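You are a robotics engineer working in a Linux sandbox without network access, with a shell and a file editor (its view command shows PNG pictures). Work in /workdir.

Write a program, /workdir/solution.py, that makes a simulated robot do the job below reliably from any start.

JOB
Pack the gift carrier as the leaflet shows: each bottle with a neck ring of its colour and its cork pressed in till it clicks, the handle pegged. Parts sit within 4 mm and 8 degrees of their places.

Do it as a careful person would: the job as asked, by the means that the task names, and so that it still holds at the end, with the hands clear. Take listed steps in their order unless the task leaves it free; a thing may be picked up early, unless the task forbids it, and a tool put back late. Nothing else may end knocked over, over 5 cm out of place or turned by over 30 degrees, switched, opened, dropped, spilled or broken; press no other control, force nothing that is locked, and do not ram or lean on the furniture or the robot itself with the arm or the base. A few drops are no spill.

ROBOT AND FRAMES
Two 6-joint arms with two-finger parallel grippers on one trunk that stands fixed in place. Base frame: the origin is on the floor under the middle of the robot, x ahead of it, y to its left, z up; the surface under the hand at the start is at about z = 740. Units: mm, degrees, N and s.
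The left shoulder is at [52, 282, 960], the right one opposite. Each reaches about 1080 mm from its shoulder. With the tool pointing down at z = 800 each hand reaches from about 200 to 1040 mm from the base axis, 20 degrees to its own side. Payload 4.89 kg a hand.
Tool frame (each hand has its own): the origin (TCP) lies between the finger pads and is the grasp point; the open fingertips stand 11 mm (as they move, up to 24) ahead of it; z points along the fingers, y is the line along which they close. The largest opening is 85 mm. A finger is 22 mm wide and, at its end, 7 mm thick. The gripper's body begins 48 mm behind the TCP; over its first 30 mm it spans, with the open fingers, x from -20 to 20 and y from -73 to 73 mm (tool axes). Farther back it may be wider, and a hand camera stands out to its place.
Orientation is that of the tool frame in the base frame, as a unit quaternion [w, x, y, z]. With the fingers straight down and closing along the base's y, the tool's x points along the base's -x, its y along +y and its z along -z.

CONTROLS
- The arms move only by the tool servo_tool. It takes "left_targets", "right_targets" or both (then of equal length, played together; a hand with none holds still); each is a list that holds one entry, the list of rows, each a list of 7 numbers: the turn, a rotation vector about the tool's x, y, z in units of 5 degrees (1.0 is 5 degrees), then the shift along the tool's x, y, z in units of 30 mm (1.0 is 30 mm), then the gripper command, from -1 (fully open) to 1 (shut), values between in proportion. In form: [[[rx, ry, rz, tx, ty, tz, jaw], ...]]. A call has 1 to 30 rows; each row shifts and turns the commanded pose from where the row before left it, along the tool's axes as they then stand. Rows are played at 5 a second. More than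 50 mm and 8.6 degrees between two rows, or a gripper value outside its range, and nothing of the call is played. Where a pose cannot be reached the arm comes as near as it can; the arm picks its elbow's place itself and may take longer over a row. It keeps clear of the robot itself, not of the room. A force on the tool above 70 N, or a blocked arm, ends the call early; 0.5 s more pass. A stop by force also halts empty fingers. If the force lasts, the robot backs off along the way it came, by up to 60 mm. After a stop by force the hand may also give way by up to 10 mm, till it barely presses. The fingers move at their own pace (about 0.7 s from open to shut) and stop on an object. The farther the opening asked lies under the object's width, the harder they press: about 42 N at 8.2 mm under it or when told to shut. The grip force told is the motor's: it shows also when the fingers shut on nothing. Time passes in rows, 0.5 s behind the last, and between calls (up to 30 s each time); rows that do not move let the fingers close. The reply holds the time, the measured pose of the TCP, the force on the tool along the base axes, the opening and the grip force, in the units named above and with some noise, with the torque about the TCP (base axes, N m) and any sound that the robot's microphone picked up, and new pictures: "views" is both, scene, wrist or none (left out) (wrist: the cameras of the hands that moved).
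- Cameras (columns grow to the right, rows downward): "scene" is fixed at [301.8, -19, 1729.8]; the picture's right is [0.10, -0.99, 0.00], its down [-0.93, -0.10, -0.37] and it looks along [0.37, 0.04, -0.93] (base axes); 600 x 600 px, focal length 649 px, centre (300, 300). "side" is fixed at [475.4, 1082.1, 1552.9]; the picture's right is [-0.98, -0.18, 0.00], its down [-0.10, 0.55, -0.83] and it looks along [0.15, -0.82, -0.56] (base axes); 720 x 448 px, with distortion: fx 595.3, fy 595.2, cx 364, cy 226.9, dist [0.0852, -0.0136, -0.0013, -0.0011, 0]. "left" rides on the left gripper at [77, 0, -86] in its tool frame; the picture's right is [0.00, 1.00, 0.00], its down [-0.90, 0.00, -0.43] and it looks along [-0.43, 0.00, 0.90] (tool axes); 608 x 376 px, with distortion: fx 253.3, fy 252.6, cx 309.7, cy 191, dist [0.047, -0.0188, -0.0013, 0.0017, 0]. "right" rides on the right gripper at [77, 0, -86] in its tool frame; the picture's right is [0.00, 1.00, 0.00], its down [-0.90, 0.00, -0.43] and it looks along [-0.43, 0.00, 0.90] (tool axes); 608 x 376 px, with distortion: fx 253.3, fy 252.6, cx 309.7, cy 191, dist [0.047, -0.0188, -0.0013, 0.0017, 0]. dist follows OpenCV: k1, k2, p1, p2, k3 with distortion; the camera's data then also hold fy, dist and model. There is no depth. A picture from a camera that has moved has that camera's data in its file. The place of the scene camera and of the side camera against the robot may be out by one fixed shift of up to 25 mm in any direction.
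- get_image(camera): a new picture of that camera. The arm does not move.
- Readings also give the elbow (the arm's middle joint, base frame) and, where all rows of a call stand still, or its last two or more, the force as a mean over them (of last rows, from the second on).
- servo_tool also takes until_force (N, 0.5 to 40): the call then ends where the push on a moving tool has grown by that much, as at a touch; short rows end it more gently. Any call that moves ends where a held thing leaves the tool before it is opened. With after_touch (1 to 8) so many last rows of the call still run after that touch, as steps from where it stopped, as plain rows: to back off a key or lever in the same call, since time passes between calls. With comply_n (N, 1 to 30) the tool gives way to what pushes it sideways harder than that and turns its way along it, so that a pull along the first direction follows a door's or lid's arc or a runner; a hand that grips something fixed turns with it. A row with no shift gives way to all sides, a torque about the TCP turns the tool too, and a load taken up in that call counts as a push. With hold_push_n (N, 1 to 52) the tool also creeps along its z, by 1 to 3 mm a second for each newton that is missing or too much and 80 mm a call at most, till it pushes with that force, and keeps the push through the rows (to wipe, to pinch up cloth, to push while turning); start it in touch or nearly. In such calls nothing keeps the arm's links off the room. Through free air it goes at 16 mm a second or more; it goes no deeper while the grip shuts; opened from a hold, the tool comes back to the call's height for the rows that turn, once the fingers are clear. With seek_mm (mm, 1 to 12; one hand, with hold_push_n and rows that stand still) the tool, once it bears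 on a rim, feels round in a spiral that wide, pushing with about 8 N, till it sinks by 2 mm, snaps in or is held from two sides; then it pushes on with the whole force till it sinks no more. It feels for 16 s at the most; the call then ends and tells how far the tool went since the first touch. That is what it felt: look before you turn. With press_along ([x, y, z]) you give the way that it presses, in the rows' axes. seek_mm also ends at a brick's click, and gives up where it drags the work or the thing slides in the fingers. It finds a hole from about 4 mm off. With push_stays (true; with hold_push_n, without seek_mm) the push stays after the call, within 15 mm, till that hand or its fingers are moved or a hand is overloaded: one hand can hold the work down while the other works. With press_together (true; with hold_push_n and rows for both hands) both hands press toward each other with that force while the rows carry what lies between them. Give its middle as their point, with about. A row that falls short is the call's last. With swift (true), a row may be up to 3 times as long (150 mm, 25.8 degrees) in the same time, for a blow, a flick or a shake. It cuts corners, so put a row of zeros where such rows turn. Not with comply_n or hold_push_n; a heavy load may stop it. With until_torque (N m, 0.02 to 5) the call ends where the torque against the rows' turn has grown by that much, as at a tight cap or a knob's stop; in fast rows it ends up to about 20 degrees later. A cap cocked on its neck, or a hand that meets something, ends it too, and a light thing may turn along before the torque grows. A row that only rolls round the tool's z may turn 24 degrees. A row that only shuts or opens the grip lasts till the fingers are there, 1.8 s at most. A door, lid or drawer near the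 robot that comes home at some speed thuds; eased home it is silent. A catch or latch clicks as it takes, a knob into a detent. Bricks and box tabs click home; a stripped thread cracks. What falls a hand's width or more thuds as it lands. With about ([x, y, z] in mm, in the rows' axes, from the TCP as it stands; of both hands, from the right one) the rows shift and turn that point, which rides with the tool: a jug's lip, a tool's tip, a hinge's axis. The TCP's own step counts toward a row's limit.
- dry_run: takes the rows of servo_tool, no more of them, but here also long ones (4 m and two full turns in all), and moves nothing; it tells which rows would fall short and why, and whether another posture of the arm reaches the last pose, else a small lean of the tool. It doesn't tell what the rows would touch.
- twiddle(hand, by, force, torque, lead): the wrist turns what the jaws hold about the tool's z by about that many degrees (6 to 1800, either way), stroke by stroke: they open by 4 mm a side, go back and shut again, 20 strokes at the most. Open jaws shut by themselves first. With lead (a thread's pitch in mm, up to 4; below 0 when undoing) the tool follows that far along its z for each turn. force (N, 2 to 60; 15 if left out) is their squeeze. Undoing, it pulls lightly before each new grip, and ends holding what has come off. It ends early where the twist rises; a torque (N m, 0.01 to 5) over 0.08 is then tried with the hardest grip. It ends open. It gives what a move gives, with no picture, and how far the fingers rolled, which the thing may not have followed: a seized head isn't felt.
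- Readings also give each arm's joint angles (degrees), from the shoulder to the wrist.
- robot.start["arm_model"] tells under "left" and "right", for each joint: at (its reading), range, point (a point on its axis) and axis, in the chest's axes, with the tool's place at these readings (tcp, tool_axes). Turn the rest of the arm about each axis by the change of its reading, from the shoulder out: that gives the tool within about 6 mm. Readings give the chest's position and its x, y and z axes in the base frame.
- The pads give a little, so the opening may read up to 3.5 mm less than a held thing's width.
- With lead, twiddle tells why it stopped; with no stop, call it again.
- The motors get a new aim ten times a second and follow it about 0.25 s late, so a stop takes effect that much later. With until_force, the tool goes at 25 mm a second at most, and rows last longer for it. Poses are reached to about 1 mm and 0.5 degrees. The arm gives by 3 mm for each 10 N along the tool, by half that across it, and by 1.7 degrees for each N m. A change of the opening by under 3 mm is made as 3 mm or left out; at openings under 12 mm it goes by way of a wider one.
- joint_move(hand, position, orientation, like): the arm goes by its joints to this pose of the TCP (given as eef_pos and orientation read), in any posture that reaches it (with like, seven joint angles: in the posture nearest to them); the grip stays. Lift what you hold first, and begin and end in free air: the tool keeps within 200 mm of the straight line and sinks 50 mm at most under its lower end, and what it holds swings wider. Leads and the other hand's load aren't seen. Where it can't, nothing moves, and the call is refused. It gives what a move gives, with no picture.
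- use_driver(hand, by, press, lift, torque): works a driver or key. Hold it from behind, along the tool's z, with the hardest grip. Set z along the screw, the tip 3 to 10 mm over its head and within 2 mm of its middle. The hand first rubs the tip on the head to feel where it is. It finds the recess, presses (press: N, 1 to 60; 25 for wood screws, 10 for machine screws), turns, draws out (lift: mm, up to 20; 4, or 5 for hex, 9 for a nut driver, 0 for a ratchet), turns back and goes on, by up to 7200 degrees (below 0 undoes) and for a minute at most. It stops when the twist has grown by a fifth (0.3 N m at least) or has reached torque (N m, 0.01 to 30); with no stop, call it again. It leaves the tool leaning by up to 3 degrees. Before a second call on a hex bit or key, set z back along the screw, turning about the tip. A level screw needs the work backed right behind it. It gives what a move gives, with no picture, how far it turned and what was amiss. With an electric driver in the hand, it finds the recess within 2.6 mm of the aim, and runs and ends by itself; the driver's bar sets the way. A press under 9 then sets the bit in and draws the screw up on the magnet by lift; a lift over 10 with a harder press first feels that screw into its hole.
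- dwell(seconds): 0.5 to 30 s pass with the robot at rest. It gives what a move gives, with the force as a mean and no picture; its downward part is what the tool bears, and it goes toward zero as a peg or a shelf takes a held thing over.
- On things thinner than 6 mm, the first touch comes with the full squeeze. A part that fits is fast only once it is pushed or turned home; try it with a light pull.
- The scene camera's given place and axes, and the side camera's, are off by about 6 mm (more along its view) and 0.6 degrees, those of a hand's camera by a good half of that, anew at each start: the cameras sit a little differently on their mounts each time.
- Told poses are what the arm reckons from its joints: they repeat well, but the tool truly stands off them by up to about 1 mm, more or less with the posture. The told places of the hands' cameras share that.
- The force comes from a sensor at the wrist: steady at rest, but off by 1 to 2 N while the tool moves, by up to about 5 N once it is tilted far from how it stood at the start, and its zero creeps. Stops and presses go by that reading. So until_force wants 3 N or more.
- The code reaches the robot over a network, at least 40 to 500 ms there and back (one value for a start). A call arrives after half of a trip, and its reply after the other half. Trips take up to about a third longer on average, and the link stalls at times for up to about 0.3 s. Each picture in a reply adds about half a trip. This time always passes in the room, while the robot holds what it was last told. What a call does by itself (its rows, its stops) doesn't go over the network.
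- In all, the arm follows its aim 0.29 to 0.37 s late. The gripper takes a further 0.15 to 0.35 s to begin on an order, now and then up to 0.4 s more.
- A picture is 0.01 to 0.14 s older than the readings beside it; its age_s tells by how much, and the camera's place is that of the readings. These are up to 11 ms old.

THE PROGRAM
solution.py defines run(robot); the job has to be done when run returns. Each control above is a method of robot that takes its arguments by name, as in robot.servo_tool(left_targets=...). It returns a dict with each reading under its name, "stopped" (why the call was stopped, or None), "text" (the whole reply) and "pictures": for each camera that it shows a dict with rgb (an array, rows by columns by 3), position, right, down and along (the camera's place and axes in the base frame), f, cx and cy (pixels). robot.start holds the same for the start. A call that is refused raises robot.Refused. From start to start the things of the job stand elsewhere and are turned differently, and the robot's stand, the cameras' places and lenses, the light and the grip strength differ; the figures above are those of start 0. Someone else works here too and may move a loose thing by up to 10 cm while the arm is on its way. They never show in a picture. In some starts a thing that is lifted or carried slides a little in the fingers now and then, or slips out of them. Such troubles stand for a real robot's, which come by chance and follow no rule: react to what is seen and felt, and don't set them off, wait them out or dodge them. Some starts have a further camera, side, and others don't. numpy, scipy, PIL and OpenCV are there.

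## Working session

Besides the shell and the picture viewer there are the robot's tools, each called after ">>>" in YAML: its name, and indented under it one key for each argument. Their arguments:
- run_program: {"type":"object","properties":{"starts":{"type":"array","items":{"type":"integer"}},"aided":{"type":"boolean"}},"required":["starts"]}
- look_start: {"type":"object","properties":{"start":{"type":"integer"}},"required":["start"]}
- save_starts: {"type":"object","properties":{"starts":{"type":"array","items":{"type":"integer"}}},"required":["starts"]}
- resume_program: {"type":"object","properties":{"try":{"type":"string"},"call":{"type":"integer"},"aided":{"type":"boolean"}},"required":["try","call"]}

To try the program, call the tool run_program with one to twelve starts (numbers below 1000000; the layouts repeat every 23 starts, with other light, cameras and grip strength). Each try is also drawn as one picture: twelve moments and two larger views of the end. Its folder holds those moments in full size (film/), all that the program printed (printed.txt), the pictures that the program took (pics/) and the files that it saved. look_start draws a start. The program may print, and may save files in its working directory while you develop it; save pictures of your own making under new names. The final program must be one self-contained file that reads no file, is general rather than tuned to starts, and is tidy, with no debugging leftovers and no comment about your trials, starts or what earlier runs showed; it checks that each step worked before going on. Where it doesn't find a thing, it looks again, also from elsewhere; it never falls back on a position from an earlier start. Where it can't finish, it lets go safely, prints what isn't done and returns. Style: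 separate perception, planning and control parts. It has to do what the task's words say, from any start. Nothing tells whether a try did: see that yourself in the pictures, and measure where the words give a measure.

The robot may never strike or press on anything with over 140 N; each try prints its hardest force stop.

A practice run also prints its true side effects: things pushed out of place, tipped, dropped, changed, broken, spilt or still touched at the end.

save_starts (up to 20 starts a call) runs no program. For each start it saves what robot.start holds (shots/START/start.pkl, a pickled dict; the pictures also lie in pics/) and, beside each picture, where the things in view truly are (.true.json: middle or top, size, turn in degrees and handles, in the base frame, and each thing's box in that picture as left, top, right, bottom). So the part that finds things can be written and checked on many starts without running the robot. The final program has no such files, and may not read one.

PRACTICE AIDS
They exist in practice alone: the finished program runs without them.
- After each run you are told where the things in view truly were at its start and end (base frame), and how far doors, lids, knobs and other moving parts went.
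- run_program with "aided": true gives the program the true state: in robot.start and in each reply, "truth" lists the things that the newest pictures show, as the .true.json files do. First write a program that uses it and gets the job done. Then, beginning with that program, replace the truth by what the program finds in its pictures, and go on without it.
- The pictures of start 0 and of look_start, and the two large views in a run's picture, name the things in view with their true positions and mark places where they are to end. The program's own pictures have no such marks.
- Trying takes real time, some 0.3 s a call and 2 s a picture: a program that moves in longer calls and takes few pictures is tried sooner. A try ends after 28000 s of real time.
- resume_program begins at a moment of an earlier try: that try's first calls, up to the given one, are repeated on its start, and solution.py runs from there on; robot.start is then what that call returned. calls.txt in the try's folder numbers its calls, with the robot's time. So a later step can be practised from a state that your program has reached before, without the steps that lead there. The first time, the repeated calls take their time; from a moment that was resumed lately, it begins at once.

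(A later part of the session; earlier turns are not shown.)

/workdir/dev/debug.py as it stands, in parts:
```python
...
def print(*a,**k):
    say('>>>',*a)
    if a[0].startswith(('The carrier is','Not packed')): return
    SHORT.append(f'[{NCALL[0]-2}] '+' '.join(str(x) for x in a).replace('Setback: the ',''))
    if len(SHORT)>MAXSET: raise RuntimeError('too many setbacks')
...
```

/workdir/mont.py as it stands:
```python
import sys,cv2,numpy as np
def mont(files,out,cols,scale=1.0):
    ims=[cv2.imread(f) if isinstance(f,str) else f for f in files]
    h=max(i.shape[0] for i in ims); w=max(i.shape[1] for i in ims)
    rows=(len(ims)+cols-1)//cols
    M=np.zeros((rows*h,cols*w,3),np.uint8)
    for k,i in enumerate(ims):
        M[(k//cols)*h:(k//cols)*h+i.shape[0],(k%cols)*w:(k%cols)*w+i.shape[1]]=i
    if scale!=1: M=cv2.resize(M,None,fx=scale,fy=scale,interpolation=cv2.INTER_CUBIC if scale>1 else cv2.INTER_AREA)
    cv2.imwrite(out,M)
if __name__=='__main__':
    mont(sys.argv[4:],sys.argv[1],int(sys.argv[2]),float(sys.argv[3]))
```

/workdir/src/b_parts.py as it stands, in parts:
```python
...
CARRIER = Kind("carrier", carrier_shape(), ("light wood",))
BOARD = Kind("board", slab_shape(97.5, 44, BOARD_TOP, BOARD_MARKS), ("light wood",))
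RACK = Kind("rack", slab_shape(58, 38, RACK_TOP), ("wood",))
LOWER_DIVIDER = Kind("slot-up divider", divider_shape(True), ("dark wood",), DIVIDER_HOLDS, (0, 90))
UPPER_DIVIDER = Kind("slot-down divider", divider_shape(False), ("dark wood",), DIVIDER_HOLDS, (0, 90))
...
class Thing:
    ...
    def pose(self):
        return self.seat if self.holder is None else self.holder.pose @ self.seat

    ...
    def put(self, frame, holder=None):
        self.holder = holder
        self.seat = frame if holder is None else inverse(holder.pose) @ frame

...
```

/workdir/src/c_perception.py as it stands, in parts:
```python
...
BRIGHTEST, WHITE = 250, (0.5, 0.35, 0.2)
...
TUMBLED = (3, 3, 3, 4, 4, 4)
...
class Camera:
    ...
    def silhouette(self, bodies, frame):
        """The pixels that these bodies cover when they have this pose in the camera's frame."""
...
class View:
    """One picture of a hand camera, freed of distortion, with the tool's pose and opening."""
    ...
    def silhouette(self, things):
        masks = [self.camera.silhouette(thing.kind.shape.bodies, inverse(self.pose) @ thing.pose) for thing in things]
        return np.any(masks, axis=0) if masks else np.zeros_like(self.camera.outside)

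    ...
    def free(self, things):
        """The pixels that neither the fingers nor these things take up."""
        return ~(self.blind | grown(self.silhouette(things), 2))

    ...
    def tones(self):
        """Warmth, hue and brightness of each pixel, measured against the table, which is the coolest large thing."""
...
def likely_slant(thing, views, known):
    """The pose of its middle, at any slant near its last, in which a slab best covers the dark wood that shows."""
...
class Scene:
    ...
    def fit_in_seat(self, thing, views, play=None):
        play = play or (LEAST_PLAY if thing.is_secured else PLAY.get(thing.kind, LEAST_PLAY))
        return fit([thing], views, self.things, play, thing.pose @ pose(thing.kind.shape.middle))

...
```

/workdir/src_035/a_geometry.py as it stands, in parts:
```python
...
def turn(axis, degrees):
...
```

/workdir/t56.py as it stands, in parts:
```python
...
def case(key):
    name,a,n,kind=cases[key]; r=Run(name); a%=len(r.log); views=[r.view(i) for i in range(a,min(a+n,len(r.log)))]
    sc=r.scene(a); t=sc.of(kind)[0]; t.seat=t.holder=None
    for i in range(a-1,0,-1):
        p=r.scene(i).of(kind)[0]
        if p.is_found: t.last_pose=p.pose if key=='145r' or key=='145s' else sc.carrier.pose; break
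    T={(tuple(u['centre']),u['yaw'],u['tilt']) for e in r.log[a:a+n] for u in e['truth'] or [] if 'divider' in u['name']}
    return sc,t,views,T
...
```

```bash
cd /workdir; cat src/f_job.py
```

```text
# ======================================================================================
# The job
# ======================================================================================

SURVEY = [(480, 380, 15), (720, 400, 20), (850, 270, 0), (780, 230, -80), (780, 70, -15), (620, 60, 70), (520, 70, -10)]
SURVEY_HEIGHT = 1040.0
CENTRING_TOLERANCE, CENTRING_LENIENCE = 0.9, 0.25
MOST_TRIES = 5
SLABS = (*DIVIDERS, BAR)


def probes(kind):
    """Changes of a part's pose with which to try its seat, the likeliest first."""
    if kind.is_round:
        offsets = np.vstack([np.zeros(3), circle(2.0, count=6), circle(3.8, count=10), circle(5.6, count=14)])
    else:
        offsets = sorted(itertools.product(np.arange(-2.4, 2.5, 0.8), (-1.0, 0.0, 1.0), [0.0]),
                         key=lambda offset: np.hypot(offset[0], 1.7 * offset[1]))
    return [pose(offset) for offset in offsets]


def bar_probes(is_entering):
    """The same for the bar: it is shifted before the first slot, and swung about that once it is in."""
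    steps = [(0, 0), (0, 1), (0, -1), (1, 0), (-1, 0), (0, 2), (0, -2)]
    return [shift(0, 2 * y, 2 * z) if is_entering else turn("y", 1.3 * z) @ turn("z", 1.3 * y) for y, z in steps]


class Job:
    def __init__(self, robot):
        self.hands = {name: Hand(robot, name) for name in ARMS}
        self.scene = Scene()
        self.chance, self.attempt, self.centrings, self.sought = np.random.default_rng(0), None, 0, []

    # ---- Getting about ----

    def held_by(self, hand):
        return next((thing for thing in self.scene.things if thing.holder is hand), None)

    def bulk(self, hand):
        """Points over the hand and what it holds, and the terrain that they have to stay clear of."""
        load, points = self.held_by(hand), hand_points(round(hand.width))
        if load:
            points = np.vstack([points, apply(load.seat, thing_points(load.kind))])
        return points, Terrain(self.scene, load)

    def move(self, hand, goal):
        if max(separation(hand.aim, hand.arm.within_reach(goal))) < 2:
            return
        route = plan_route(hand.arm, hand.aim, goal, *self.bulk(hand))
        if route is None:
            raise Setback(f"there is no route for the {hand.name} hand")
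        for frames in route:
            hand.fly(frames)

    def go(self, hand, goal):
        """Moves one hand, once the other is out of its way."""
        for other in self.hands.values():
            if other is not hand:
                self.move(other, other.arm.parking)
        self.move(hand, goal)

    def approach(self, hand, goal):
        """The same for the pose from which a step begins; it is noted in case the step fails."""
        self.attempt = hand.arm, goal
        self.go(hand, goal)
        hand.check_arrival(goal)

    # ---- Looking ----

    def viewpoints(self, scatter=0.0):
        """Hands and poses from which, all together, the whole table shows."""
        spots = np.array(SURVEY) + scatter * self.chance.uniform(-1, 1, (len(SURVEY), 3)) * (60, 60, 50)
        return [(hand, shift(x, y * hand.arm.side, SURVEY_HEIGHT) @ turn("z", yaw * hand.arm.side) @ DOWN)
                for hand in self.hands.values() for x, y, yaw in spots]

    def views_from(self, viewpoints):
        """A view from each of the viewpoints that can be reached."""
        for hand, frame in viewpoints:
            load, (points, terrain) = self.held_by(hand), self.bulk(hand)
            frame = raised(frame, terrain.rise(frame, points, TRAVEL_HEIGHT))
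            if plan_route(hand.arm, hand.aim, frame, points, terrain) is not None:
                self.go(hand, frame)
                if not load and hand.opening < FULL_OPENING:
                    hand.set_opening(FULL_OPENING)
                view = hand.look()
                if load:
                    view.blind |= grown(view.silhouette([load]), 6)
                yield view

    def survey(self):
        """Looks over the whole table, and again from elsewhere till the carrier and the rack are found."""
        views = []
        for hand in self.hands.values():
            hand.fly([raised(hand.aim, max(0.0, SURVEY_HEIGHT + 20 - hand.aim[2, 3])), hand.arm.parking])
        for scatter in (0.0, 1.0, 1.0):
            views += self.views_from(self.viewpoints(scatter))
            self.scene.first_survey(views)
            if self.scene.carrier.is_found and self.scene.rack.is_found:
                return self.scene.tell_dividers_apart(views)
        raise Setback("the carrier or the rack of dividers cannot be found")

    def find_missing(self):
        """Looks for what is missing, first near where it was last, then all over and from elsewhere."""
        for scatter in (0.0, 1.0):
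            spots = [thing.last_pose[:3, 3] for thing in self.scene.missing if thing.last_pose is not None]
            viewpoints, views = self.viewpoints(scatter), []
            if spots:
                viewpoints.sort(key=lambda viewpoint: np.linalg.norm(viewpoint[1][:3, 3] - spots[0]))
            for view in self.views_from(viewpoints):
                views.append(view)
                self.scene.review(view)
                if len(views) % 3 == 0 or len(views) == len(viewpoints):
                    self.scene.search(views, self.scene.missing)
                    if not self.scene.missing:
                        return
            for thing in self.scene.missing:
                if thing.kind in SLABS and thing.last_pose is not None and self.scene.find_aslant(thing, views):
                    return
                if thing.kind.is_small and self.scene.board.is_found and self.scene.find_on_board(thing, views):
                    return self.fish_out(thing)

    def watch(self, thing, view):
        """Fits a thing anew in a view; it is a setback if the thing is gone or has moved far."""
        root, before = thing, thing.pose
        while root.holder is not None:
            root = root.holder
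        if not self.scene.refit(thing, view):
            self.scene.forget(root)
            raise Setback(f"the {root} is not where it was")
        distance, angle = separation(before, thing.pose)
        if distance > 8 or angle > 10:
            raise Setback(f"the {root} has moved")

    # ---- Taking a part ----

    def grasp(self, thing, leg):
        """Comes down on a part, looking twice on the way, and shuts the fingers on it."""
        hand, width, missing = self.hands[leg.hand], leg.width, self.scene.missing
        self.approach(hand, raised(thing.pose @ leg.take, leg.lift))
        hand.set_opening(width + leg.gap)
        view = hand.look()
        self.watch(thing, view)
        self.scene.review(view)
        if self.scene.missing != missing:
            raise Setback(f"the {self.scene.missing[0]} is not where it was")
        hand.fly([raised(thing.pose @ leg.take, height) for height in (leg.lift, LOOK_HEIGHT)])
        self.watch(thing, hand.look())
        tool = thing.pose @ leg.take
        hand.fly([raised(tool, LOOK_HEIGHT - 5)])
        if hand.feel(tool):
            if hand.pose[2, 3] > tool[2, 3] + 3:
                raise Setback(f"the fingers met something on the way to the {thing}")
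            hand.fly([raised(hand.aim, 1)])
        hand.set_opening(0)
        felt_width = hand.width
        if abs(felt_width - width) > max(2.0, 0.15 * width):
            hand.set_opening(width + leg.gap)
            hand.fly([raised(hand.aim, LOOK_HEIGHT)], 15)
            if thing.kind is BAR and thing.holder is None and abs(felt_width - BAR_THICKNESS) < 2:
                thing.put(thing.pose @ BAR_ON_ITS_SIDE)
                raise Setback(f"the {thing} lies on its side")
            if not thing.is_packed:
                self.scene.forget(thing)
            raise Setback(f"the fingers missed the {thing}")
        thing.holder, thing.seat = hand, between_pads(thing, hand.pose, leg.take)
        thing.width, thing.tries, thing.seat_below = width, 0, None

    def take(self, thing, leg):
        self.grasp(thing, leg)
        thing.holder.fly([raised(thing.holder.aim, 20)], 8)

    def check_grip(self, thing):
        if thing.holder.width < 0.6 * thing.width:
            thing.seat_below = seat_below(thing, self.scene)
            self.scene.forget(thing)
            raise Setback(f"the {thing} has slipped out of the fingers")

    def inspect(self, thing):
        """Shows a held part to the other hand's camera. Returns whether it has slid in the fingers."""
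        hand = thing.holder
        other = next(other for other in self.hands.values() if other is not hand)
        self.go(hand, hand.arm.showing(hand.aim))
        other.set_opening(FULL_OPENING)
        self.move(other, other.arm.watching)
        views = [other.look(), hand.look()]
        self.check_grip(thing)
        return self.scene.fit_from_both_hands(thing, views)

    # ---- Leaving a part ----

    def sight(self, thing, station):
        """Looks how the part sits in the hand and where its place is. Returns the tool's poses for the way there."""
        view = thing.holder.look()
        self.check_grip(thing)
        if self.scene.fit_in_hand(thing, view):
            raise Setback(f"the {thing} has slid in the fingers")
        if station.holder:
            self.watch(station.holder, view)
        return station.present_way() @ inverse(thing.seat)

    def leave(self, thing, leg):
        """Carries a held part to the leg's end, and lets go of it there."""
        hand, station = thing.holder, leg.end
        thing.seat, thing.tries = thing.seat @ leg.take @ inverse(leg.leave), thing.tries + 1
        self.approach(hand, raised(station.present_way()[0] @ inverse(thing.seat), leg.hover))
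        tools = self.sight(thing, station)
        hand.fly([raised(tools[0], leg.hover), raised(tools[0], min(leg.hover, station.headroom))])
        is_level = not is_above(station.way[-2], station.pose)
        for stage in range(1 if is_level else len(tools) - 1):
            if hand.feel(tools[stage], step=5 if stage == 0 else 3):
                raise Setback(f"the {thing} met something on the way to its place")
            tools = self.sight(thing, station)
            hand.fly([tools[stage]], 2)
        hand.heard = ""
        (self.thread if is_level else self.lower)(thing, station)
        self.release(thing, station)

    def lower(self, thing, station):
        """Lowers a part into its seat; where it lands on an edge, it is lifted and tried a little aside."""
        hand, (above, seat) = thing.holder, station.present_way()[-2:]
        tolerance = 0.0 if station.drop else 0.35 * (above[2, 3] - seat[2, 3])
        for attempt, probe in enumerate(probes(thing.kind)[:7 if thing.tries == 1 else None]):
            tool = seat @ probe @ inverse(thing.seat)
            if attempt:
                hand.fly([raised(hand.aim, 2.5), raised(tool, hand.aim[2, 3] + 2.5 - tool[2, 3])], 3)
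            has_landed = hand.feel(raised(tool, 0 if station.drop else -3), step=1.5)
            if not has_landed or station.holder is None or thing.pose[2, 3] - seat[2, 3] < tolerance:
                return
        raise Setback(f"the {thing} does not go into its place")

    def thread(self, bar, station):
        """Pushes the bar through the one slot and into the other; after a setback it is drawn out again."""
        hand = bar.holder
        free, trail = hand.resting_force(), [hand.aim]
        try:
            for stage in range(1, len(station.way)):
                self.push_on(bar, station, stage, free)
                trail.append(hand.aim)
        except Setback:
            if bar.holder is hand:
                hand.follow(trail[::-1], 4)
            raise

    def push_on(self, bar, station, stage, free):
        """One stage of that. The probe that got through, and any sideways force, tell how the bar truly sits."""
        hand = bar.holder
        for probe in bar_probes(stage < 3)[:1 if bar.tries == 1 else None]:
            way = station.present_way()
            start, end = way[stage - 1:stage + 1] @ probe @ inverse(bar.seat)
            hand.fly([start], 2)
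            if not hand.push(end, free):
                pressure = (hand.force - free) @ way[stage][:3, :3] * (0, 1, 1)
                ease = 0.4 * (pressure - pressure.clip(-0.4, 0.4))
                bar.seat = inverse(moved(end, way[stage][:3, :3] @ ease.clip(-1, 1))) @ way[stage]
                return
            self.check_grip(bar)
            hand.fly([start], 3)
            self.watch(station.holder, hand.look())
        raise Setback(f"the {bar} does not go through its slots")

    def release(self, thing, station):
        hand, seat = thing.holder, raised(station.present_way()[-1], -station.drop)
        offset = thing.pose[:3, 3] - seat[:3, 3]
        hand.set_opening(thing.width + RELEASE_GAP)
        thing.put(moved(seat, offset.clip(-1.5, 1.5) * (1, 1, 0)), station.holder)
        thing.is_secured = "snap" in hand.heard
        hand.fly([raised(hand.aim, LOOK_HEIGHT)], 15)
        view = hand.look()
        if thing.holder and not self.scene.shows(thing, view):
            self.go(hand, plan_looking(thing, self.scene, hand))
            view = hand.look()
        self.watch(thing, view)
        if thing.holder and not self.scene.confirm_seat(thing, view):
            raise Setback(f"the {thing} is not where it was left")

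    def set_down(self, thing):
        """Lowers a held part, however it sits in the fingers, over a free spot as far as it goes, and lets go."""
        hand = thing.holder
        tool = plan_setting_down(thing, self.scene)
        self.go(hand, raised(tool, LOOK_HEIGHT))
        hand.feel(raised(tool, -6), step=3)
        hand.set_opening(thing.width + RELEASE_GAP)
        self.scene.forget(thing)
        hand.fly([backed_off(hand.aim), raised(backed_off(hand.aim), LOOK_HEIGHT)], 8)

    def carry(self, thing, leg=None):
        """Takes a held part along the leg; without one, or after a slide, to the best place for the grip as it is.

        A slab is always inspected, since the hand's own camera sees it edge on.
        """
        if (leg is None or thing.kind in SLABS) and self.inspect(thing):
            leg = None
        leg = leg or thing.tries < MOST_TRIES and plan_leaving(thing, self.scene, may_pack=thing.tries < 3)
        return self.leave(thing, leg) if leg else self.set_down(thing)

    # ---- Getting at a part that has fallen ----

    def fish_out(self, thing):
        """Pinches a part that no proper grip can take; failing that, drags it.

        The pinch rights a divider, which can then go on; any other part is set down on a free spot.
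        """
        plan = plan_fishing(thing, self.scene)
        if plan is None:
            return self.drag_out(thing)
        place, stance = plan
        hand, tool = self.hands[stance.hand], place @ stance.pose
        self.approach(hand, raised(tool, stance.lift))
        hand.set_opening(stance.opening)
        hand.feel(raised(tool, -1))
        hand.set_opening(0)
        thing.width, thing.tries = max(hand.width, 5.0), MOST_TRIES
        if thing.kind in DIVIDERS:
            thing.put(place @ turn("x", -thing.lean) @ inverse(place) @ thing.pose)
            thing.width, thing.tries = DIVIDER_HOLDS[0].width, 0
        thing.put(moved(thing.pose, -apply(inverse(hand.pose), thing.middle)[1] * hand.pose[:3, 1]), hand)
        hand.fly([raised(hand.aim, 20)], 8)
        self.check_grip(thing)
        if thing.kind not in DIVIDERS:
            self.set_down(thing)

    def drag_out(self, thing):
        """Slides a part that lies too close to other things into the open, with the fingertips on its top."""
        plan = plan_dragging(thing, self.scene)
        if plan:
            spot, way, stance = plan
            hand, tool = self.hands[stance.hand], spot @ stance.pose
            hand.set_opening(0)
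            self.approach(hand, raised(tool, stance.lift))
            hand.fly([raised(tool, LOOK_HEIGHT)])
            if hand.feel(raised(tool, -4)) and hand.pose[2, 3] < tool[2, 3] + 7:
                hand.wipe(way)
            hand.fly([raised(hand.aim, LOOK_HEIGHT)], 10)
        self.scene.forget(thing)
        if not plan:
            raise Setback(f"the {thing} cannot be reached")

    # ---- Bringing a part home ----

    def press_in(self, cork):
        """Presses a cork, which stands in its bottle, with the shut fingertips till it clicks."""
        stance = plan_pressing(cork, self.scene)
        if stance is None:
            raise Setback(f"the {cork} cannot be reached to press it")
        hand, tips = self.hands[stance.hand], stance.pose
        hand.set_opening(0)
        self.approach(hand, raised(cork.pose @ tips, LOOK_HEIGHT))
        self.watch(cork, hand.look())
        tool = cork.pose @ tips
        hand.fly([raised(tool, LOOK_HEIGHT), raised(tool, 10)], 10)
        cork.is_secured = hand.press_down(10 + 22)
        hand.fly([raised(tool, LOOK_HEIGHT)], 10)
        if not cork.is_secured:
            raise Setback(f"the {cork} has not clicked")

    def centre(self, bar):
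        """Slides the bar along its slots till there is room for a peg at both ends.

        Two views may differ by a millimetre, so each repeat is judged a little more leniently.
        """
        leg, carrier = plan_centring(bar, self.scene), self.scene.carrier
        if leg is None:
            raise Setback(f"the {bar} cannot be reached to centre it")
        self.grasp(bar, leg)
        hand, place = bar.holder, carrier.pose
        try:
            for _ in range(3):
                view = hand.look()
                self.scene.fit_in_hand(bar, view)
                self.watch(carrier, view)
                place = carrier.pose
                excess = apply(inverse(place), bar.middle)[0]
                if abs(excess) < 0.6 or hand.feel(moved(hand.aim, -excess * place[:3, 0]), 6, step=2):
                    break
        finally:
            excess = apply(inverse(place), bar.middle)[0]
            hand.set_opening(bar.width + RELEASE_GAP)
            bar.holder, bar.seat = carrier, shift(excess) @ leg.end.seats[-1]
        hand.fly([raised(hand.aim, LOOK_HEIGHT)], 15)
        self.watch(bar, hand.look())
        bar.is_secured = abs(bar.seat[0, 3]) < CENTRING_TOLERANCE + CENTRING_LENIENCE * self.centrings
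        self.centrings += 1

    # ---- The steps of the leaflet ----

    def advance(self, parts):
        """Takes one of the parts that are still waiting one leg farther, or home."""
        for thing in parts:
            if isinstance(thing.holder, Hand):
                self.check_grip(thing)
        if any(thing in (*parts, self.scene.carrier) or thing not in self.sought for thing in self.scene.missing):
            self.find_missing()
            self.sought = self.scene.missing
        if not self.scene.carrier.is_found:
            raise Setback("the carrier cannot be found")
        waiting = [thing for thing in parts if not thing.is_home]
        for thing in waiting:
            if isinstance(thing.holder, Hand):
                return self.carry(thing)
            if thing.is_packed:
                return self.press_in(thing) if thing.kind is CORK else self.centre(thing)
        for thing in waiting:
            legs = thing.is_found and plan_packing(thing, self.scene)
            if legs:
                self.take(thing, legs[0])
                return self.carry(thing, legs[0])
        for thing in waiting:
            if not thing.is_found:
                raise Setback(f"the {thing} cannot be found")
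            if thing.holder is None:
                return self.fish_out(thing)
            raise Setback(f"the {thing} cannot be reached")

    def pack(self, kind):
        """Packs all the parts of a kind. A way that fails after another has is shunned from then on."""
        parts, has_failed = self.scene.of(kind), False
        for _ in range(10 + 4 * len(parts)):
            try:
                self.advance(parts)
                has_failed = False
            except Setback as setback:
                print(f"Setback: {setback}.")
                if has_failed and self.attempt:
                    self.scene.shunned.append(self.attempt)
                has_failed, self.attempt = True, None
            if all(thing.is_home for thing in parts):
                return
        raise Setback(f"the step with the {kind.name} keeps failing")

    def withdraw(self):
        """Lets go of whatever is still held, and takes the hands away."""
        for hand in sorted(self.hands.values(), key=lambda hand: self.held_by(hand) is None):
            try:
                if self.held_by(hand):
                    self.set_down(self.held_by(hand))
                self.move(hand, hand.arm.parking)
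            except Setback as setback:
                print(f"Setback: {setback}.")

    def report(self):
        undone = [str(thing) for kind in PACKING_ORDER for thing in self.scene.of(kind) if not thing.is_home]
        print(f"Not packed: {', '.join(undone)}." if undone else "The carrier is packed.")


def run(robot):
    job = Job(robot)
    try:
        job.survey()
        for kind in PACKING_ORDER:
            job.pack(kind)
    except Setback as setback:
        print(f"Giving up: {setback}.")
    finally:
        job.withdraw()
        job.report()
```

```bash
cd /workdir; cat src/e_control.py; cat t58.py; echo ------; cat t59.py; echo -----; cat dev/e14.py; echo ----; cat t56.py
```

```text
# ======================================================================================
# Control
# ======================================================================================

FULL_OPENING = 85.0


class Setback(Exception):
    """A step did not go as planned; the job goes on from what is known now."""


class Hand:
    """One arm with its gripper and camera. The servo's rows are steps, so the commanded pose is kept here."""

    def __init__(self, robot, name):
        self.robot, self.name, self.arm, self.camera, self.heard = robot, name, ARMS[name], None, ""
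        self.read(robot.start)
        self.aim, self.opening = self.pose, min(self.width, FULL_OPENING)

    def read(self, reply):
        w, x, y, z = reply[f"{self.name}_orientation"]
        rotation = Rotation.from_quat([x, y, z, w])
        self.picture = (reply.get("pictures") or {}).get(self.name)
        if self.picture:
            axes = np.array([self.picture[axis] for axis in ("right", "down", "along")], float).T
            rotation = Rotation.from_matrix(axes @ CAMERA_MOUNT[:3, :3].T)
        self.pose = pose(reply[f"{self.name}_eef_pos"], rotation.as_matrix())
        self.width = reply[f"{self.name}_gripper_width"]
        self.force = np.array(reply.get(f"{self.name}_mean force", reply[f"{self.name}_ft_force"]), float)
        self.stopped = reply["stopped"]
        self.heard += str(reply.get("heard", ""))

    def play(self, frames, views="none", **options):
        """Sends the hand through these poses, a row for each. Returns whether something stopped it."""
        for first in range(0, len(frames), 30):
            path, jaw = [self.aim, *frames[first:first + 30]], float(1 - 2 * self.opening / FULL_OPENING)
            steps = [inverse(a) @ b for a, b in zip(path[:-1], path[1:])]
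            rows = [[*(rotation_vector(step) / 5).tolist(), *(step[:3, 3] / 30).tolist(), jaw] for step in steps]
            try:
                self.read(self.robot.servo_tool(**{f"{self.name}_targets": [rows]}, views=views, **options))
            except self.robot.Refused as refusal:
                raise Setback(f"a move of the {self.name} hand was refused: {refusal}") from refusal
            self.aim = self.halted_on(path) if self.stopped else path[-1]
            distance, angle = separation(self.aim, self.pose)
            if "hold_push_n" in options or distance > 4 or angle > 2:
                self.aim = self.pose
            if self.stopped:
                return True
        return False

    def halted_on(self, path):
        """The commanded pose after a stop: on the line of the row that was stopped, as far as the tool got."""
        row = re.search(r"row (\d+)", self.stopped)
        if not row or not 0 < int(row[1]) < len(path):
            return self.pose
        a, b = path[int(row[1]) - 1], path[int(row[1])]
        line = b[:3, 3] - a[:3, 3]
        return between(a, b, (self.pose[:3, 3] - a[:3, 3]) @ line / max(line @ line, 0.25))

    def follow(self, frames, step, eased=False, **options):
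        """Moves along these poses by rows of at most this length; the tool leans where it couldn't reach otherwise."""
        frames = np.array([self.aim, *self.arm.within_reach(np.array(frames))])
        turns = Rotation.from_matrix(frames[:, :3, :3])
        gaps = np.maximum(np.linalg.norm(np.diff(frames[:, :3, 3], axis=0), axis=1) / step,
                          np.degrees((turns[:-1].inv() * turns[1:]).magnitude()) / min(step, 7.5))
        marks = np.concatenate([[0], np.cumsum(gaps + 1e-6)])
        shares = np.linspace(0, 1, int(marks[-1] * (1.6 if eased else 1)) + 2)[1:]
        samples = marks[-1] * ((1 - np.cos(np.pi * shares)) / 2 if eased else shares)
        positions = np.stack([np.interp(samples, marks, frames[:, axis, 3]) for axis in range(3)], axis=1)
        return self.play([pose(*both) for both in zip(positions, Slerp(marks, turns)(samples).as_matrix())], **options)

    def settle(self):
        """In free air, takes the difference between commanded and reached pose beyond the servo's play as drift."""
        offset = self.pose[:3, 3] - self.aim[:3, 3]
        twist = Rotation.from_matrix(self.pose[:3, :3] @ self.aim[:3, :3].T).as_rotvec(degrees=True)
        drift = nudge(np.concatenate([offset - offset.clip(-0.5, 0.5), twist - twist.clip(-0.25, 0.25)]))
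        self.aim = pose(self.aim[:3, 3] + drift[:3, 3], drift[:3, :3] @ self.aim[:3, :3])

    def check_arrival(self, frame):
        if separation(self.pose, frame)[0] > 8:
            raise Setback(f"the {self.name} hand falls short of its goal")

    def fly(self, frames, step=45.0):
        """A move through free air."""
        if self.follow(frames, step, eased=True):
            raise Setback(f"the {self.name} hand was stopped on its way: {self.stopped}")
        self.settle()

    def feel(self, frame, force=4.0, step=4.0):
        """Moves straight to the pose unless it touches something first. Returns whether it did."""
        has_touched = self.follow([frame], step, until_force=force)
        if not has_touched:
            self.check_arrival(frame)
        return has_touched

    def resting_force(self):
        self.play([self.aim] * 3)
        return self.force

    def push(self, frame, free):
        """Like feel, also for what gives way so easily that only the force at rest, less the free one, shows it."""
        way = unit(frame[:3, 3] - self.aim[:3, 3])
        return self.feel(frame, step=3) or (free - self.resting_force()) @ way > 1.8

    def press_down(self, depth):
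        """Presses straight down, harder and harder, till something snaps in. Returns whether that was heard."""
        self.heard, end = "", raised(self.aim, -depth)
        for force in (20, 40):
            has_resisted = self.follow([end], 2, until_force=force) or self.force[2] > 15
            if "snap" in self.heard or not has_resisted:
                return "snap" in self.heard
        self.play([self.aim] * 10, hold_push_n=52, press_along=(-self.aim[2, :3]).tolist())
        return "snap" in self.heard

    def wipe(self, way):
        """Moves sideways by so much while it keeps pressing down lightly."""
        self.follow([moved(self.aim, way)], 4, hold_push_n=9, press_along=(-self.aim[2, :3]).tolist())

    def set_opening(self, width):
        self.opening = float(np.clip(width, 0, FULL_OPENING))
        self.play([self.aim])

    def look(self):
        self.play([self.aim], views="wrist")
        self.camera = self.camera or Camera(self.picture)
        return View(self.camera, self.picture["rgb"], self.pose, self.width)
from t56 import *
for key in sys.argv[1:]:
    sc,t,views,T=case(key); t0=time.time(); seat=''
    for h,s in (open_seats(t,sc) if key not in('145r','145s') else [(sc.rack,q) for q in RACK_SEATS]):
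        for n in (3,6):
            t.holder,t.seat=h,s; V=[v for v in views[:n] if sc.shows(t,v)]
            seat+=' %d:%.2f'%(len(V),sc.fit_in_seat(t,V,FALLEN) if V else -1)
    t.holder=t.seat=None
    ok=sc.find_aslant(t,views)
    if not ok: print(key,'NOT FOUND'); continue
    u=min(T,key=lambda u:np.linalg.norm(u[0]-t.middle),default=None); sc.table=box((380,1250),(-650,750),(0,2000))
    legs=plan_packing(t,sc); fish=plan_fishing(t,sc)
    print(key,'seat',seat,t.middle.round(),'yaw %.0f tilt %.0f lean %.0f'%(heading(t.pose[:3,0]),np.degrees(np.arccos(t.pose[2,2])),t.lean),u,'legs',legs and [(l.width,round(l.cost,1)) for l in legs],'fish',fish and (fish[1].opening,fish[1].pose[:3,3].round(),fish[1].pose[2,2].round(2)),'%.0fs'%(time.time()-t0),flush=True)
------
from t56 import *
sc,t,views,T=case('141'); sc.find_aslant(t,views); ter=Terrain(sc,t); place,P=top_pinches(t); print(P[0].width,apply(inverse(sc.carrier.pose),place[:3,3]))
for op in (22,26,30,36,44):
    res=[]
    for g in P:
        for s in t.kind.symmetries:
            tool=place@s@g.pose; pts=hand_points(op); d=ter.depths(tool[None],pts,[0])[0][0]
            res.append(((d>0).sum(),g.pose[0,3].round(),round(np.degrees(np.arcsin(g.pose[2,0]))),pts[d>0].mean(0).round() if (d>0).any() else 0))
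    print(op,sorted(res,key=lambda r:r[0])[:4])
for key in ('154','148'):
    sc,t,views,T=case(key); f=likely_slant(t,views,sc.things); print(key,f[:3,3],sc.carrier.pose[:3,3],[ (str(x),x.middle.round()) for x in sc.things if np.linalg.norm(x.middle-f[:3,3])<110])
    t.put(f@pose(-t.kind.shape.middle)); o=[]
    for v in views:
        u=v.project(sc.carrier.middle-(0,0,50)); o+=[cv2.getRectSubPix(im,(220,220),tuple(map(float,u))) for im in (draw(v,[t],1),cv2.cvtColor(((v.dark_wood(sc.without(t))+1)*127).astype(np.uint8),cv2.COLOR_GRAY2BGR))]
    cv2.imwrite(f'v/{key}.png',np.hstack(o[:10]))
cv2.imwrite('v/a.png',np.vstack([cv2.imread(f'v/{k}.png') for k in ('154','148')]))
-----
# practice only: a divider is let go over the carrier; then some views, and the end
PACKING_ORDER=(LOWER_DIVIDER,UPPER_DIVIDER)
_sight=Job.sight; DONE=[]; STOP=globals().get('STOP',True)
def _s(s,t,st):
    tools=_sight(s,t,st)
    seed=int(abs(s.scene.rack.pose[0,3])*1000)%100000
    rng=np.random.default_rng(seed)
    which=DIVIDERS[int(s.scene.rack.pose[1,3]//10)%2]
    if t.kind is which and st.holder is s.scene.carrier and not DONE:
        DONE.append(1); h=t.holder; top=h.aim[2,3]-tools[0][2,3]; up=rng.uniform(0,1)**1.5*top
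        h.fly([raised(tools[0],top),raised(tools[0],up)],8)
        say('DROP',t.kind.name,'height',up+st.way[0][2,3]-st.pose[2,3]); SHORT.append('%s %.0f'%(t.kind.name,up+st.way[0][2,3]-st.pose[2,3]))
        h.set_opening(12); h.set_opening(0)
        s.check_grip(t)
    return tools
Job.sight=_s
_fm=Job.find_missing
def _find(s):
    if not DONE or not STOP: return _fm(s)
    spot=s.scene.carrier.pose[:3,3]
    vp=sorted(s.viewpoints(),key=lambda v:np.linalg.norm(v[1][:3,3]-spot))[:6]
    for v in s.views_from(vp): pass
    raise RuntimeError('stop')
Job.find_missing=_find
----
from lib import *
cases={'141':('036_start141',-6,6,LOWER_DIVIDER),'142':('036_start142',-6,6,LOWER_DIVIDER),'150':('036_start150',-6,6,LOWER_DIVIDER),'152':('036_start152',-6,6,LOWER_DIVIDER),'154':('036_start154',-6,6,LOWER_DIVIDER),
'140':('036_start140',-6,6,UPPER_DIVIDER),'144':('036_start144',-6,6,UPPER_DIVIDER),'145':('036_start145',-6,6,UPPER_DIVIDER),'146':('036_start146',-6,6,UPPER_DIVIDER),'148':('036_start148',-6,6,UPPER_DIVIDER),'149':('036_start149',-6,6,UPPER_DIVIDER),'153':('036_start153',-6,6,UPPER_DIVIDER),
'145r':('036_start145',17,6,LOWER_DIVIDER),'145s':('036_start145',17,14,LOWER_DIVIDER),'128':('031_start128',19,6,LOWER_DIVIDER),'157':('035_start157',47,6,LOWER_DIVIDER)}
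def case(key):
    name,a,n,kind=cases[key]; r=Run(name); a%=len(r.log); views=[r.view(i) for i in range(a,min(a+n,len(r.log)))]
    sc=r.scene(a); t=sc.of(kind)[0]; t.seat=t.holder=None
    for i in range(a-1,0,-1):
        p=r.scene(i).of(kind)[0]
        if p.is_found: t.last_pose=p.pose if key=='145r' or key=='145s' else sc.carrier.pose; break
    T={(tuple(u['centre']),u['yaw'],u['tilt']) for e in r.log[a:a+n] for u in e['truth'] or [] if 'divider' in u['name']}
    return sc,t,views,T
if __name__=='__main__':
  for key in sys.argv[1:]:
    sc,t,views,T=case(key); t0=time.time()
    s,f=likely_slant(t,views,sc.things); dt=time.time()-t0; out=[]
    for roll in (0,180):
        t.put(f@turn('x',roll)@pose(-t.kind.shape.middle)); m=t.middle; y0=(heading(t.pose[:3,0]),np.degrees(np.arccos(t.pose[2,2])))
        e=[fit([t],views,sc.things,sg,t.pose@pose(t.kind.shape.middle)) for sg in ((3,3,3,4,4,4),(1.5,1.5,1.5,2,2,2))]
        out.append('%s %d %d>%s yaw %.0f tilt %.0f e%.2f %.2f'%(m.round(),*y0,t.middle.round(),heading(t.pose[:3,0]),np.degrees(np.arccos(t.pose[2,2])),*e))
    print(key,'%.0fs/%.0fs s%.2f'%(dt,time.time()-t0,s),*out,min(T,key=lambda u:np.linalg.norm(u[0]-t.middle)+5*(u[2] in (0,180)),default=None),flush=True)
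```

```bash
cd /workdir; export OMP_NUM_THREADS=1; cat lib.py | head -80; cat ed.py
```

```text
import glob,pickle,sys,time,os
for _f in sorted(glob.glob('/workdir/src/[a-f]_*.py')): exec(compile(open(_f).read(),_f,'exec'))
from mont import mont
np.set_printoptions(precision=2,suppress=True,linewidth=200)
def mkviews(V):
    cams={}; out=[]
    for v in V:
        h=v['hand']; p=v['pic']
        if h not in cams: cams[h]=Camera(p)
        R=Rotation.from_matrix(np.array([p['right'],p['down'],p['along']],float).T@CAMERA_MOUNT[:3,:3].T).as_matrix()
        w=View(cams[h],p['rgb'],pose(v['st'][h+'_eef_pos'],R),v['st'][h+'_gripper_width']); w.hand=h; w.tag=v['tag']; out.append(w)
    return out,cams
def draw(view,things,k=2,crop=None,gamma=1.0):
    im=cv2.resize((255*(view.image[...,::-1].clip(0,255)/255)**gamma).astype(np.uint8),None,fx=k,fy=k,interpolation=cv2.INTER_CUBIC)
    for t in things:
        for u in view.project(view.edges(t,things)[0]): 
            cv2.circle(im,tuple(np.round((u+.5)*k-.5).astype(int)),0 if k<3 else 1,(0,255,0),-1)
    if crop is not None:
        u=view.project(np.array(crop[0],float)); im=cv2.getRectSubPix(im,(int(crop[1]*k),int(crop[1]*k)),tuple(map(float,(u+.5)*k)))
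    return im
class FakeHand:
    def __init__(s,name,p): s.name,s.pose=name,p
def restore(state,poses):
    sc=Scene(); H={n:FakeHand(n,p) for n,p in poses.items()}
    for t,(seat,h) in zip(sc.inventory,state): t.seat=seat; t.holder=None if h is None else H[h] if isinstance(h,str) else sc.inventory[h]
    sc.table=box((380,1250),(-650,750),(0,2000)); return sc
class Run:
    def __init__(s,name):
        s.log,s.end=pickle.load(open(f'runs/{name}/log.pkl','rb')); s.cams={}
        for e in s.log: s.cams.setdefault(e['hand'],Camera(e['pic']))
        for e in s.log: s.cams[e['hand']].mount=e['mount']
    def view(s,i):
        e=s.log[i]; v=View(s.cams[e['hand']],e['pic']['rgb'],e['tool'],e['width']); v.index=i; return v
    def scene(s,i,after=False):
        "state when picture i was taken, or (after) when the next was"
        e=s.log[i]; return restore((s.log[i+1]['state'] if i+1<len(s.log) else s.end) if after else e['state'],e['poses'])
def show(name,idx,k=1.5,cols=2,out='v/a.png',box=None,after=True,dots=True):
    r=Run(name); o=[]
    for i in idx:
        im=draw(r.view(i),r.scene(i,after).things if dots else [],k,gamma=.8)
        if box: im=im[int(box[1]*k):int(box[3]*k),int(box[0]*k):int(box[2]*k)].copy()
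        cv2.putText(im,str(i),(5,20),0,.7,(0,255,255),2); o.append(im)
    mont(o,out,cols)
def edit(p,*pairs):
    s=open(p).read()
    for a,b in zip(pairs[::2],pairs[1::2]):
        assert s.count(a)==1,(p,a[:70],s.count(a))
        s=s.replace(a,b)
    open(p,'w').write(s)
def span(p,a,b,new):
    s=open(p).read(); i=s.index(a); j=s.index(b,i) if b else len(s); open(p,'w').write(s[:i]+new+s[j:])
A,B,C,D,E,F=['/workdir/src/'+n+'.py' for n in ('a_geometry','b_parts','c_perception','d_planning','e_control','f_job')]
```

```bash
cd /workdir; export OMP_NUM_THREADS=1; cat > t60.py <<'EOF'
from t56 import *
def mk(th,blur):
    def dark_wood(self, known):
        hue, wooden = self.tones[1], self.silhouette([thing for thing in known if thing.kind in (CARRIER, BOARD, RACK)])
        if blur: hue=cv2.medianBlur(hue.astype(np.float32),5)
        light = np.median(np.append(hue[wooden & ~self.blind & (self.image[..., 0] < BRIGHTEST)], 0.42))
        evidence = np.minimum(self.evidence("dark wood"), np.clip((hue - light - th) / 0.03, -1, 1))
        return evidence * self.free([thing for thing in known if thing.colour in ("dark wood", "paper")])
    return dark_wood
for key in sys.argv[1:]:
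    sc,t,views,T=case(key)
    for th,blur in ((0.055,0),(0.04,1)):
        View.dark_wood=mk(th,blur); t.seat=None
        f=likely_slant(t,views,sc.things); out=[]
        for chain in ((1,.5),(2,1,.5)):
            res=[]
            for roll in (0,180):
                t.put(f@turn('x',roll)@pose(-t.kind.shape.middle))
                e=[sc.fit_in_seat(t,views,tuple(s*np.array(TUMBLED))) for s in chain][-1]
                d=min([np.linalg.norm(u[0]-t.middle) for u in T],default=-1)
                res.append('e%.2f d%.1f z%.1f'%(e,d,t.pose[2,2]))
            out.append(' '.join(res))
        print(key,th,' | '.join(out),flush=True)
EOF
(python3 t60.py 154 148 141 142 150 152 145r 145s > o1.txt 2>&1 &) ; python3 t60.py 128 140 144 145 146 149 153 157 > o2.txt 2>&1; sleep 20; cat o1.txt o2.txt
```

```text
154 0.055 e0.27 d7.1 z0.8 e0.25 d6.7 z-0.8 | e0.27 d6.8 z0.8 e0.22 d8.5 z-0.8
154 0.04 e0.59 d1.0 z0.7 e0.51 d1.1 z-0.7 | e0.59 d1.0 z0.7 e0.51 d1.1 z-0.7
148 0.055 e0.43 d6.0 z-1.0 e0.40 d8.0 z1.0 | e0.47 d4.6 z-1.0 e0.52 d4.7 z1.0
148 0.04 e0.40 d7.7 z-1.0 e0.41 d12.2 z1.0 | e0.47 d4.7 z-1.0 e0.52 d4.8 z1.0
141 0.055 e0.49 d1.2 z-0.7 e0.56 d0.9 z0.7 | e0.49 d1.3 z-0.7 e0.56 d0.9 z0.7
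141 0.04 e0.56 d0.9 z0.7 e0.49 d1.1 z-0.7 | e0.56 d0.9 z0.7 e0.49 d1.2 z-0.7
142 0.055 e0.50 d2.8 z-0.1 e0.46 d2.8 z0.1 | e0.49 d2.8 z-0.1 e0.46 d2.7 z0.1
142 0.04 e0.49 d0.7 z0.1 e0.53 d1.1 z-0.0 | e0.50 d0.5 z0.1 e0.56 d0.5 z-0.1
150 0.055 e0.46 d3.8 z-0.6 e0.56 d3.4 z0.6 | e0.49 d1.9 z-0.7 e0.61 d1.9 z0.7
150 0.04 e0.46 d4.9 z-0.6 e0.55 d4.0 z0.6 | e0.46 d4.2 z-0.6 e0.56 d3.4 z0.7
152 0.055 e0.45 d1.0 z-0.7 e0.57 d1.1 z0.7 | e0.45 d0.9 z-0.7 e0.57 d1.0 z0.7
152 0.04 e0.56 d1.0 z0.7 e0.44 d0.8 z-0.7 | e0.56 d1.0 z0.7 e0.44 d0.9 z-0.7
145r 0.055 e0.51 d1.1 z-1.0 e0.59 d1.0 z1.0 | e0.52 d1.1 z-1.0 e0.59 d1.0 z1.0
145r 0.04 e0.51 d1.0 z-1.0 e0.59 d1.0 z1.0 | e0.51 d1.1 z-1.0 e0.58 d1.0 z1.0
145s 0.055 e0.60 d0.8 z1.0 e0.52 d0.8 z-1.0 | e0.60 d0.8 z1.0 e0.52 d0.8 z-1.0
145s 0.04 e0.60 d0.8 z1.0 e0.52 d0.8 z-1.0 | e0.60 d0.8 z1.0 e0.52 d0.8 z-1.0
128 0.055 e0.47 d1.5 z-0.9 e0.52 d1.4 z0.9 | e0.47 d1.3 z-0.9 e0.52 d1.4 z0.9
128 0.04 e0.47 d1.5 z-0.9 e0.52 d1.4 z0.9 | e0.47 d1.4 z-0.9 e0.52 d1.4 z0.9
140 0.055 e0.42 d4.6 z-1.0 e0.59 d0.8 z1.0 | e0.54 d0.8 z-1.0 e0.59 d1.1 z0.9
140 0.04 e0.58 d0.8 z1.0 e0.42 d4.5 z-1.0 | e0.60 d1.1 z0.9 e0.54 d0.8 z-1.0
144 0.055 e0.55 d1.7 z0.9 e0.51 d2.0 z-0.9 | e0.54 d0.9 z0.9 e0.51 d1.1 z-0.9
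144 0.04 e0.53 d2.3 z1.0 e0.50 d2.4 z-1.0 | e0.54 d1.6 z0.9 e0.51 d2.4 z-1.0
145 0.055 e0.50 d0.8 z-0.7 e0.54 d0.8 z0.6 | e0.50 d0.8 z-0.7 e0.54 d0.7 z0.7
145 0.04 e0.50 d0.9 z-0.6 e0.53 d0.8 z0.6 | e0.50 d0.9 z-0.6 e0.54 d0.8 z0.6
146 0.055 e0.53 d1.6 z1.0 e0.51 d1.5 z-1.0 | e0.53 d1.5 z1.0 e0.51 d1.5 z-1.0
146 0.04 e0.51 d1.5 z-1.0 e0.53 d1.5 z1.0 | e0.51 d0.7 z-0.9 e0.53 d0.7 z0.9
149 0.055 e0.55 d3.6 z-1.0 e0.47 d8.5 z1.0 | e0.41 d3.3 z-1.0 e0.61 d3.1 z1.0
149 0.04 e0.55 d4.9 z1.0 e0.53 d3.3 z-0.9 | e0.61 d3.1 z1.0 e0.56 d3.1 z-1.0
153 0.055 e0.60 d0.7 z1.0 e0.56 d0.9 z-1.0 | e0.62 d0.9 z0.9 e0.58 d0.8 z-0.9
153 0.04 e0.58 d1.2 z1.0 e0.53 d1.5 z-1.0 | e0.62 d0.9 z0.9 e0.57 d0.7 z-1.0
157 0.055 e0.50 d-1.0 z-1.0 e0.61 d-1.0 z1.0 | e0.54 d-1.0 z-1.0 e0.64 d-1.0 z1.0
157 0.04 e0.64 d-1.0 z1.0 e0.54 d-1.0 z-1.0 | e0.64 d-1.0 z1.0 e0.54 d-1.0 z-1.0
```

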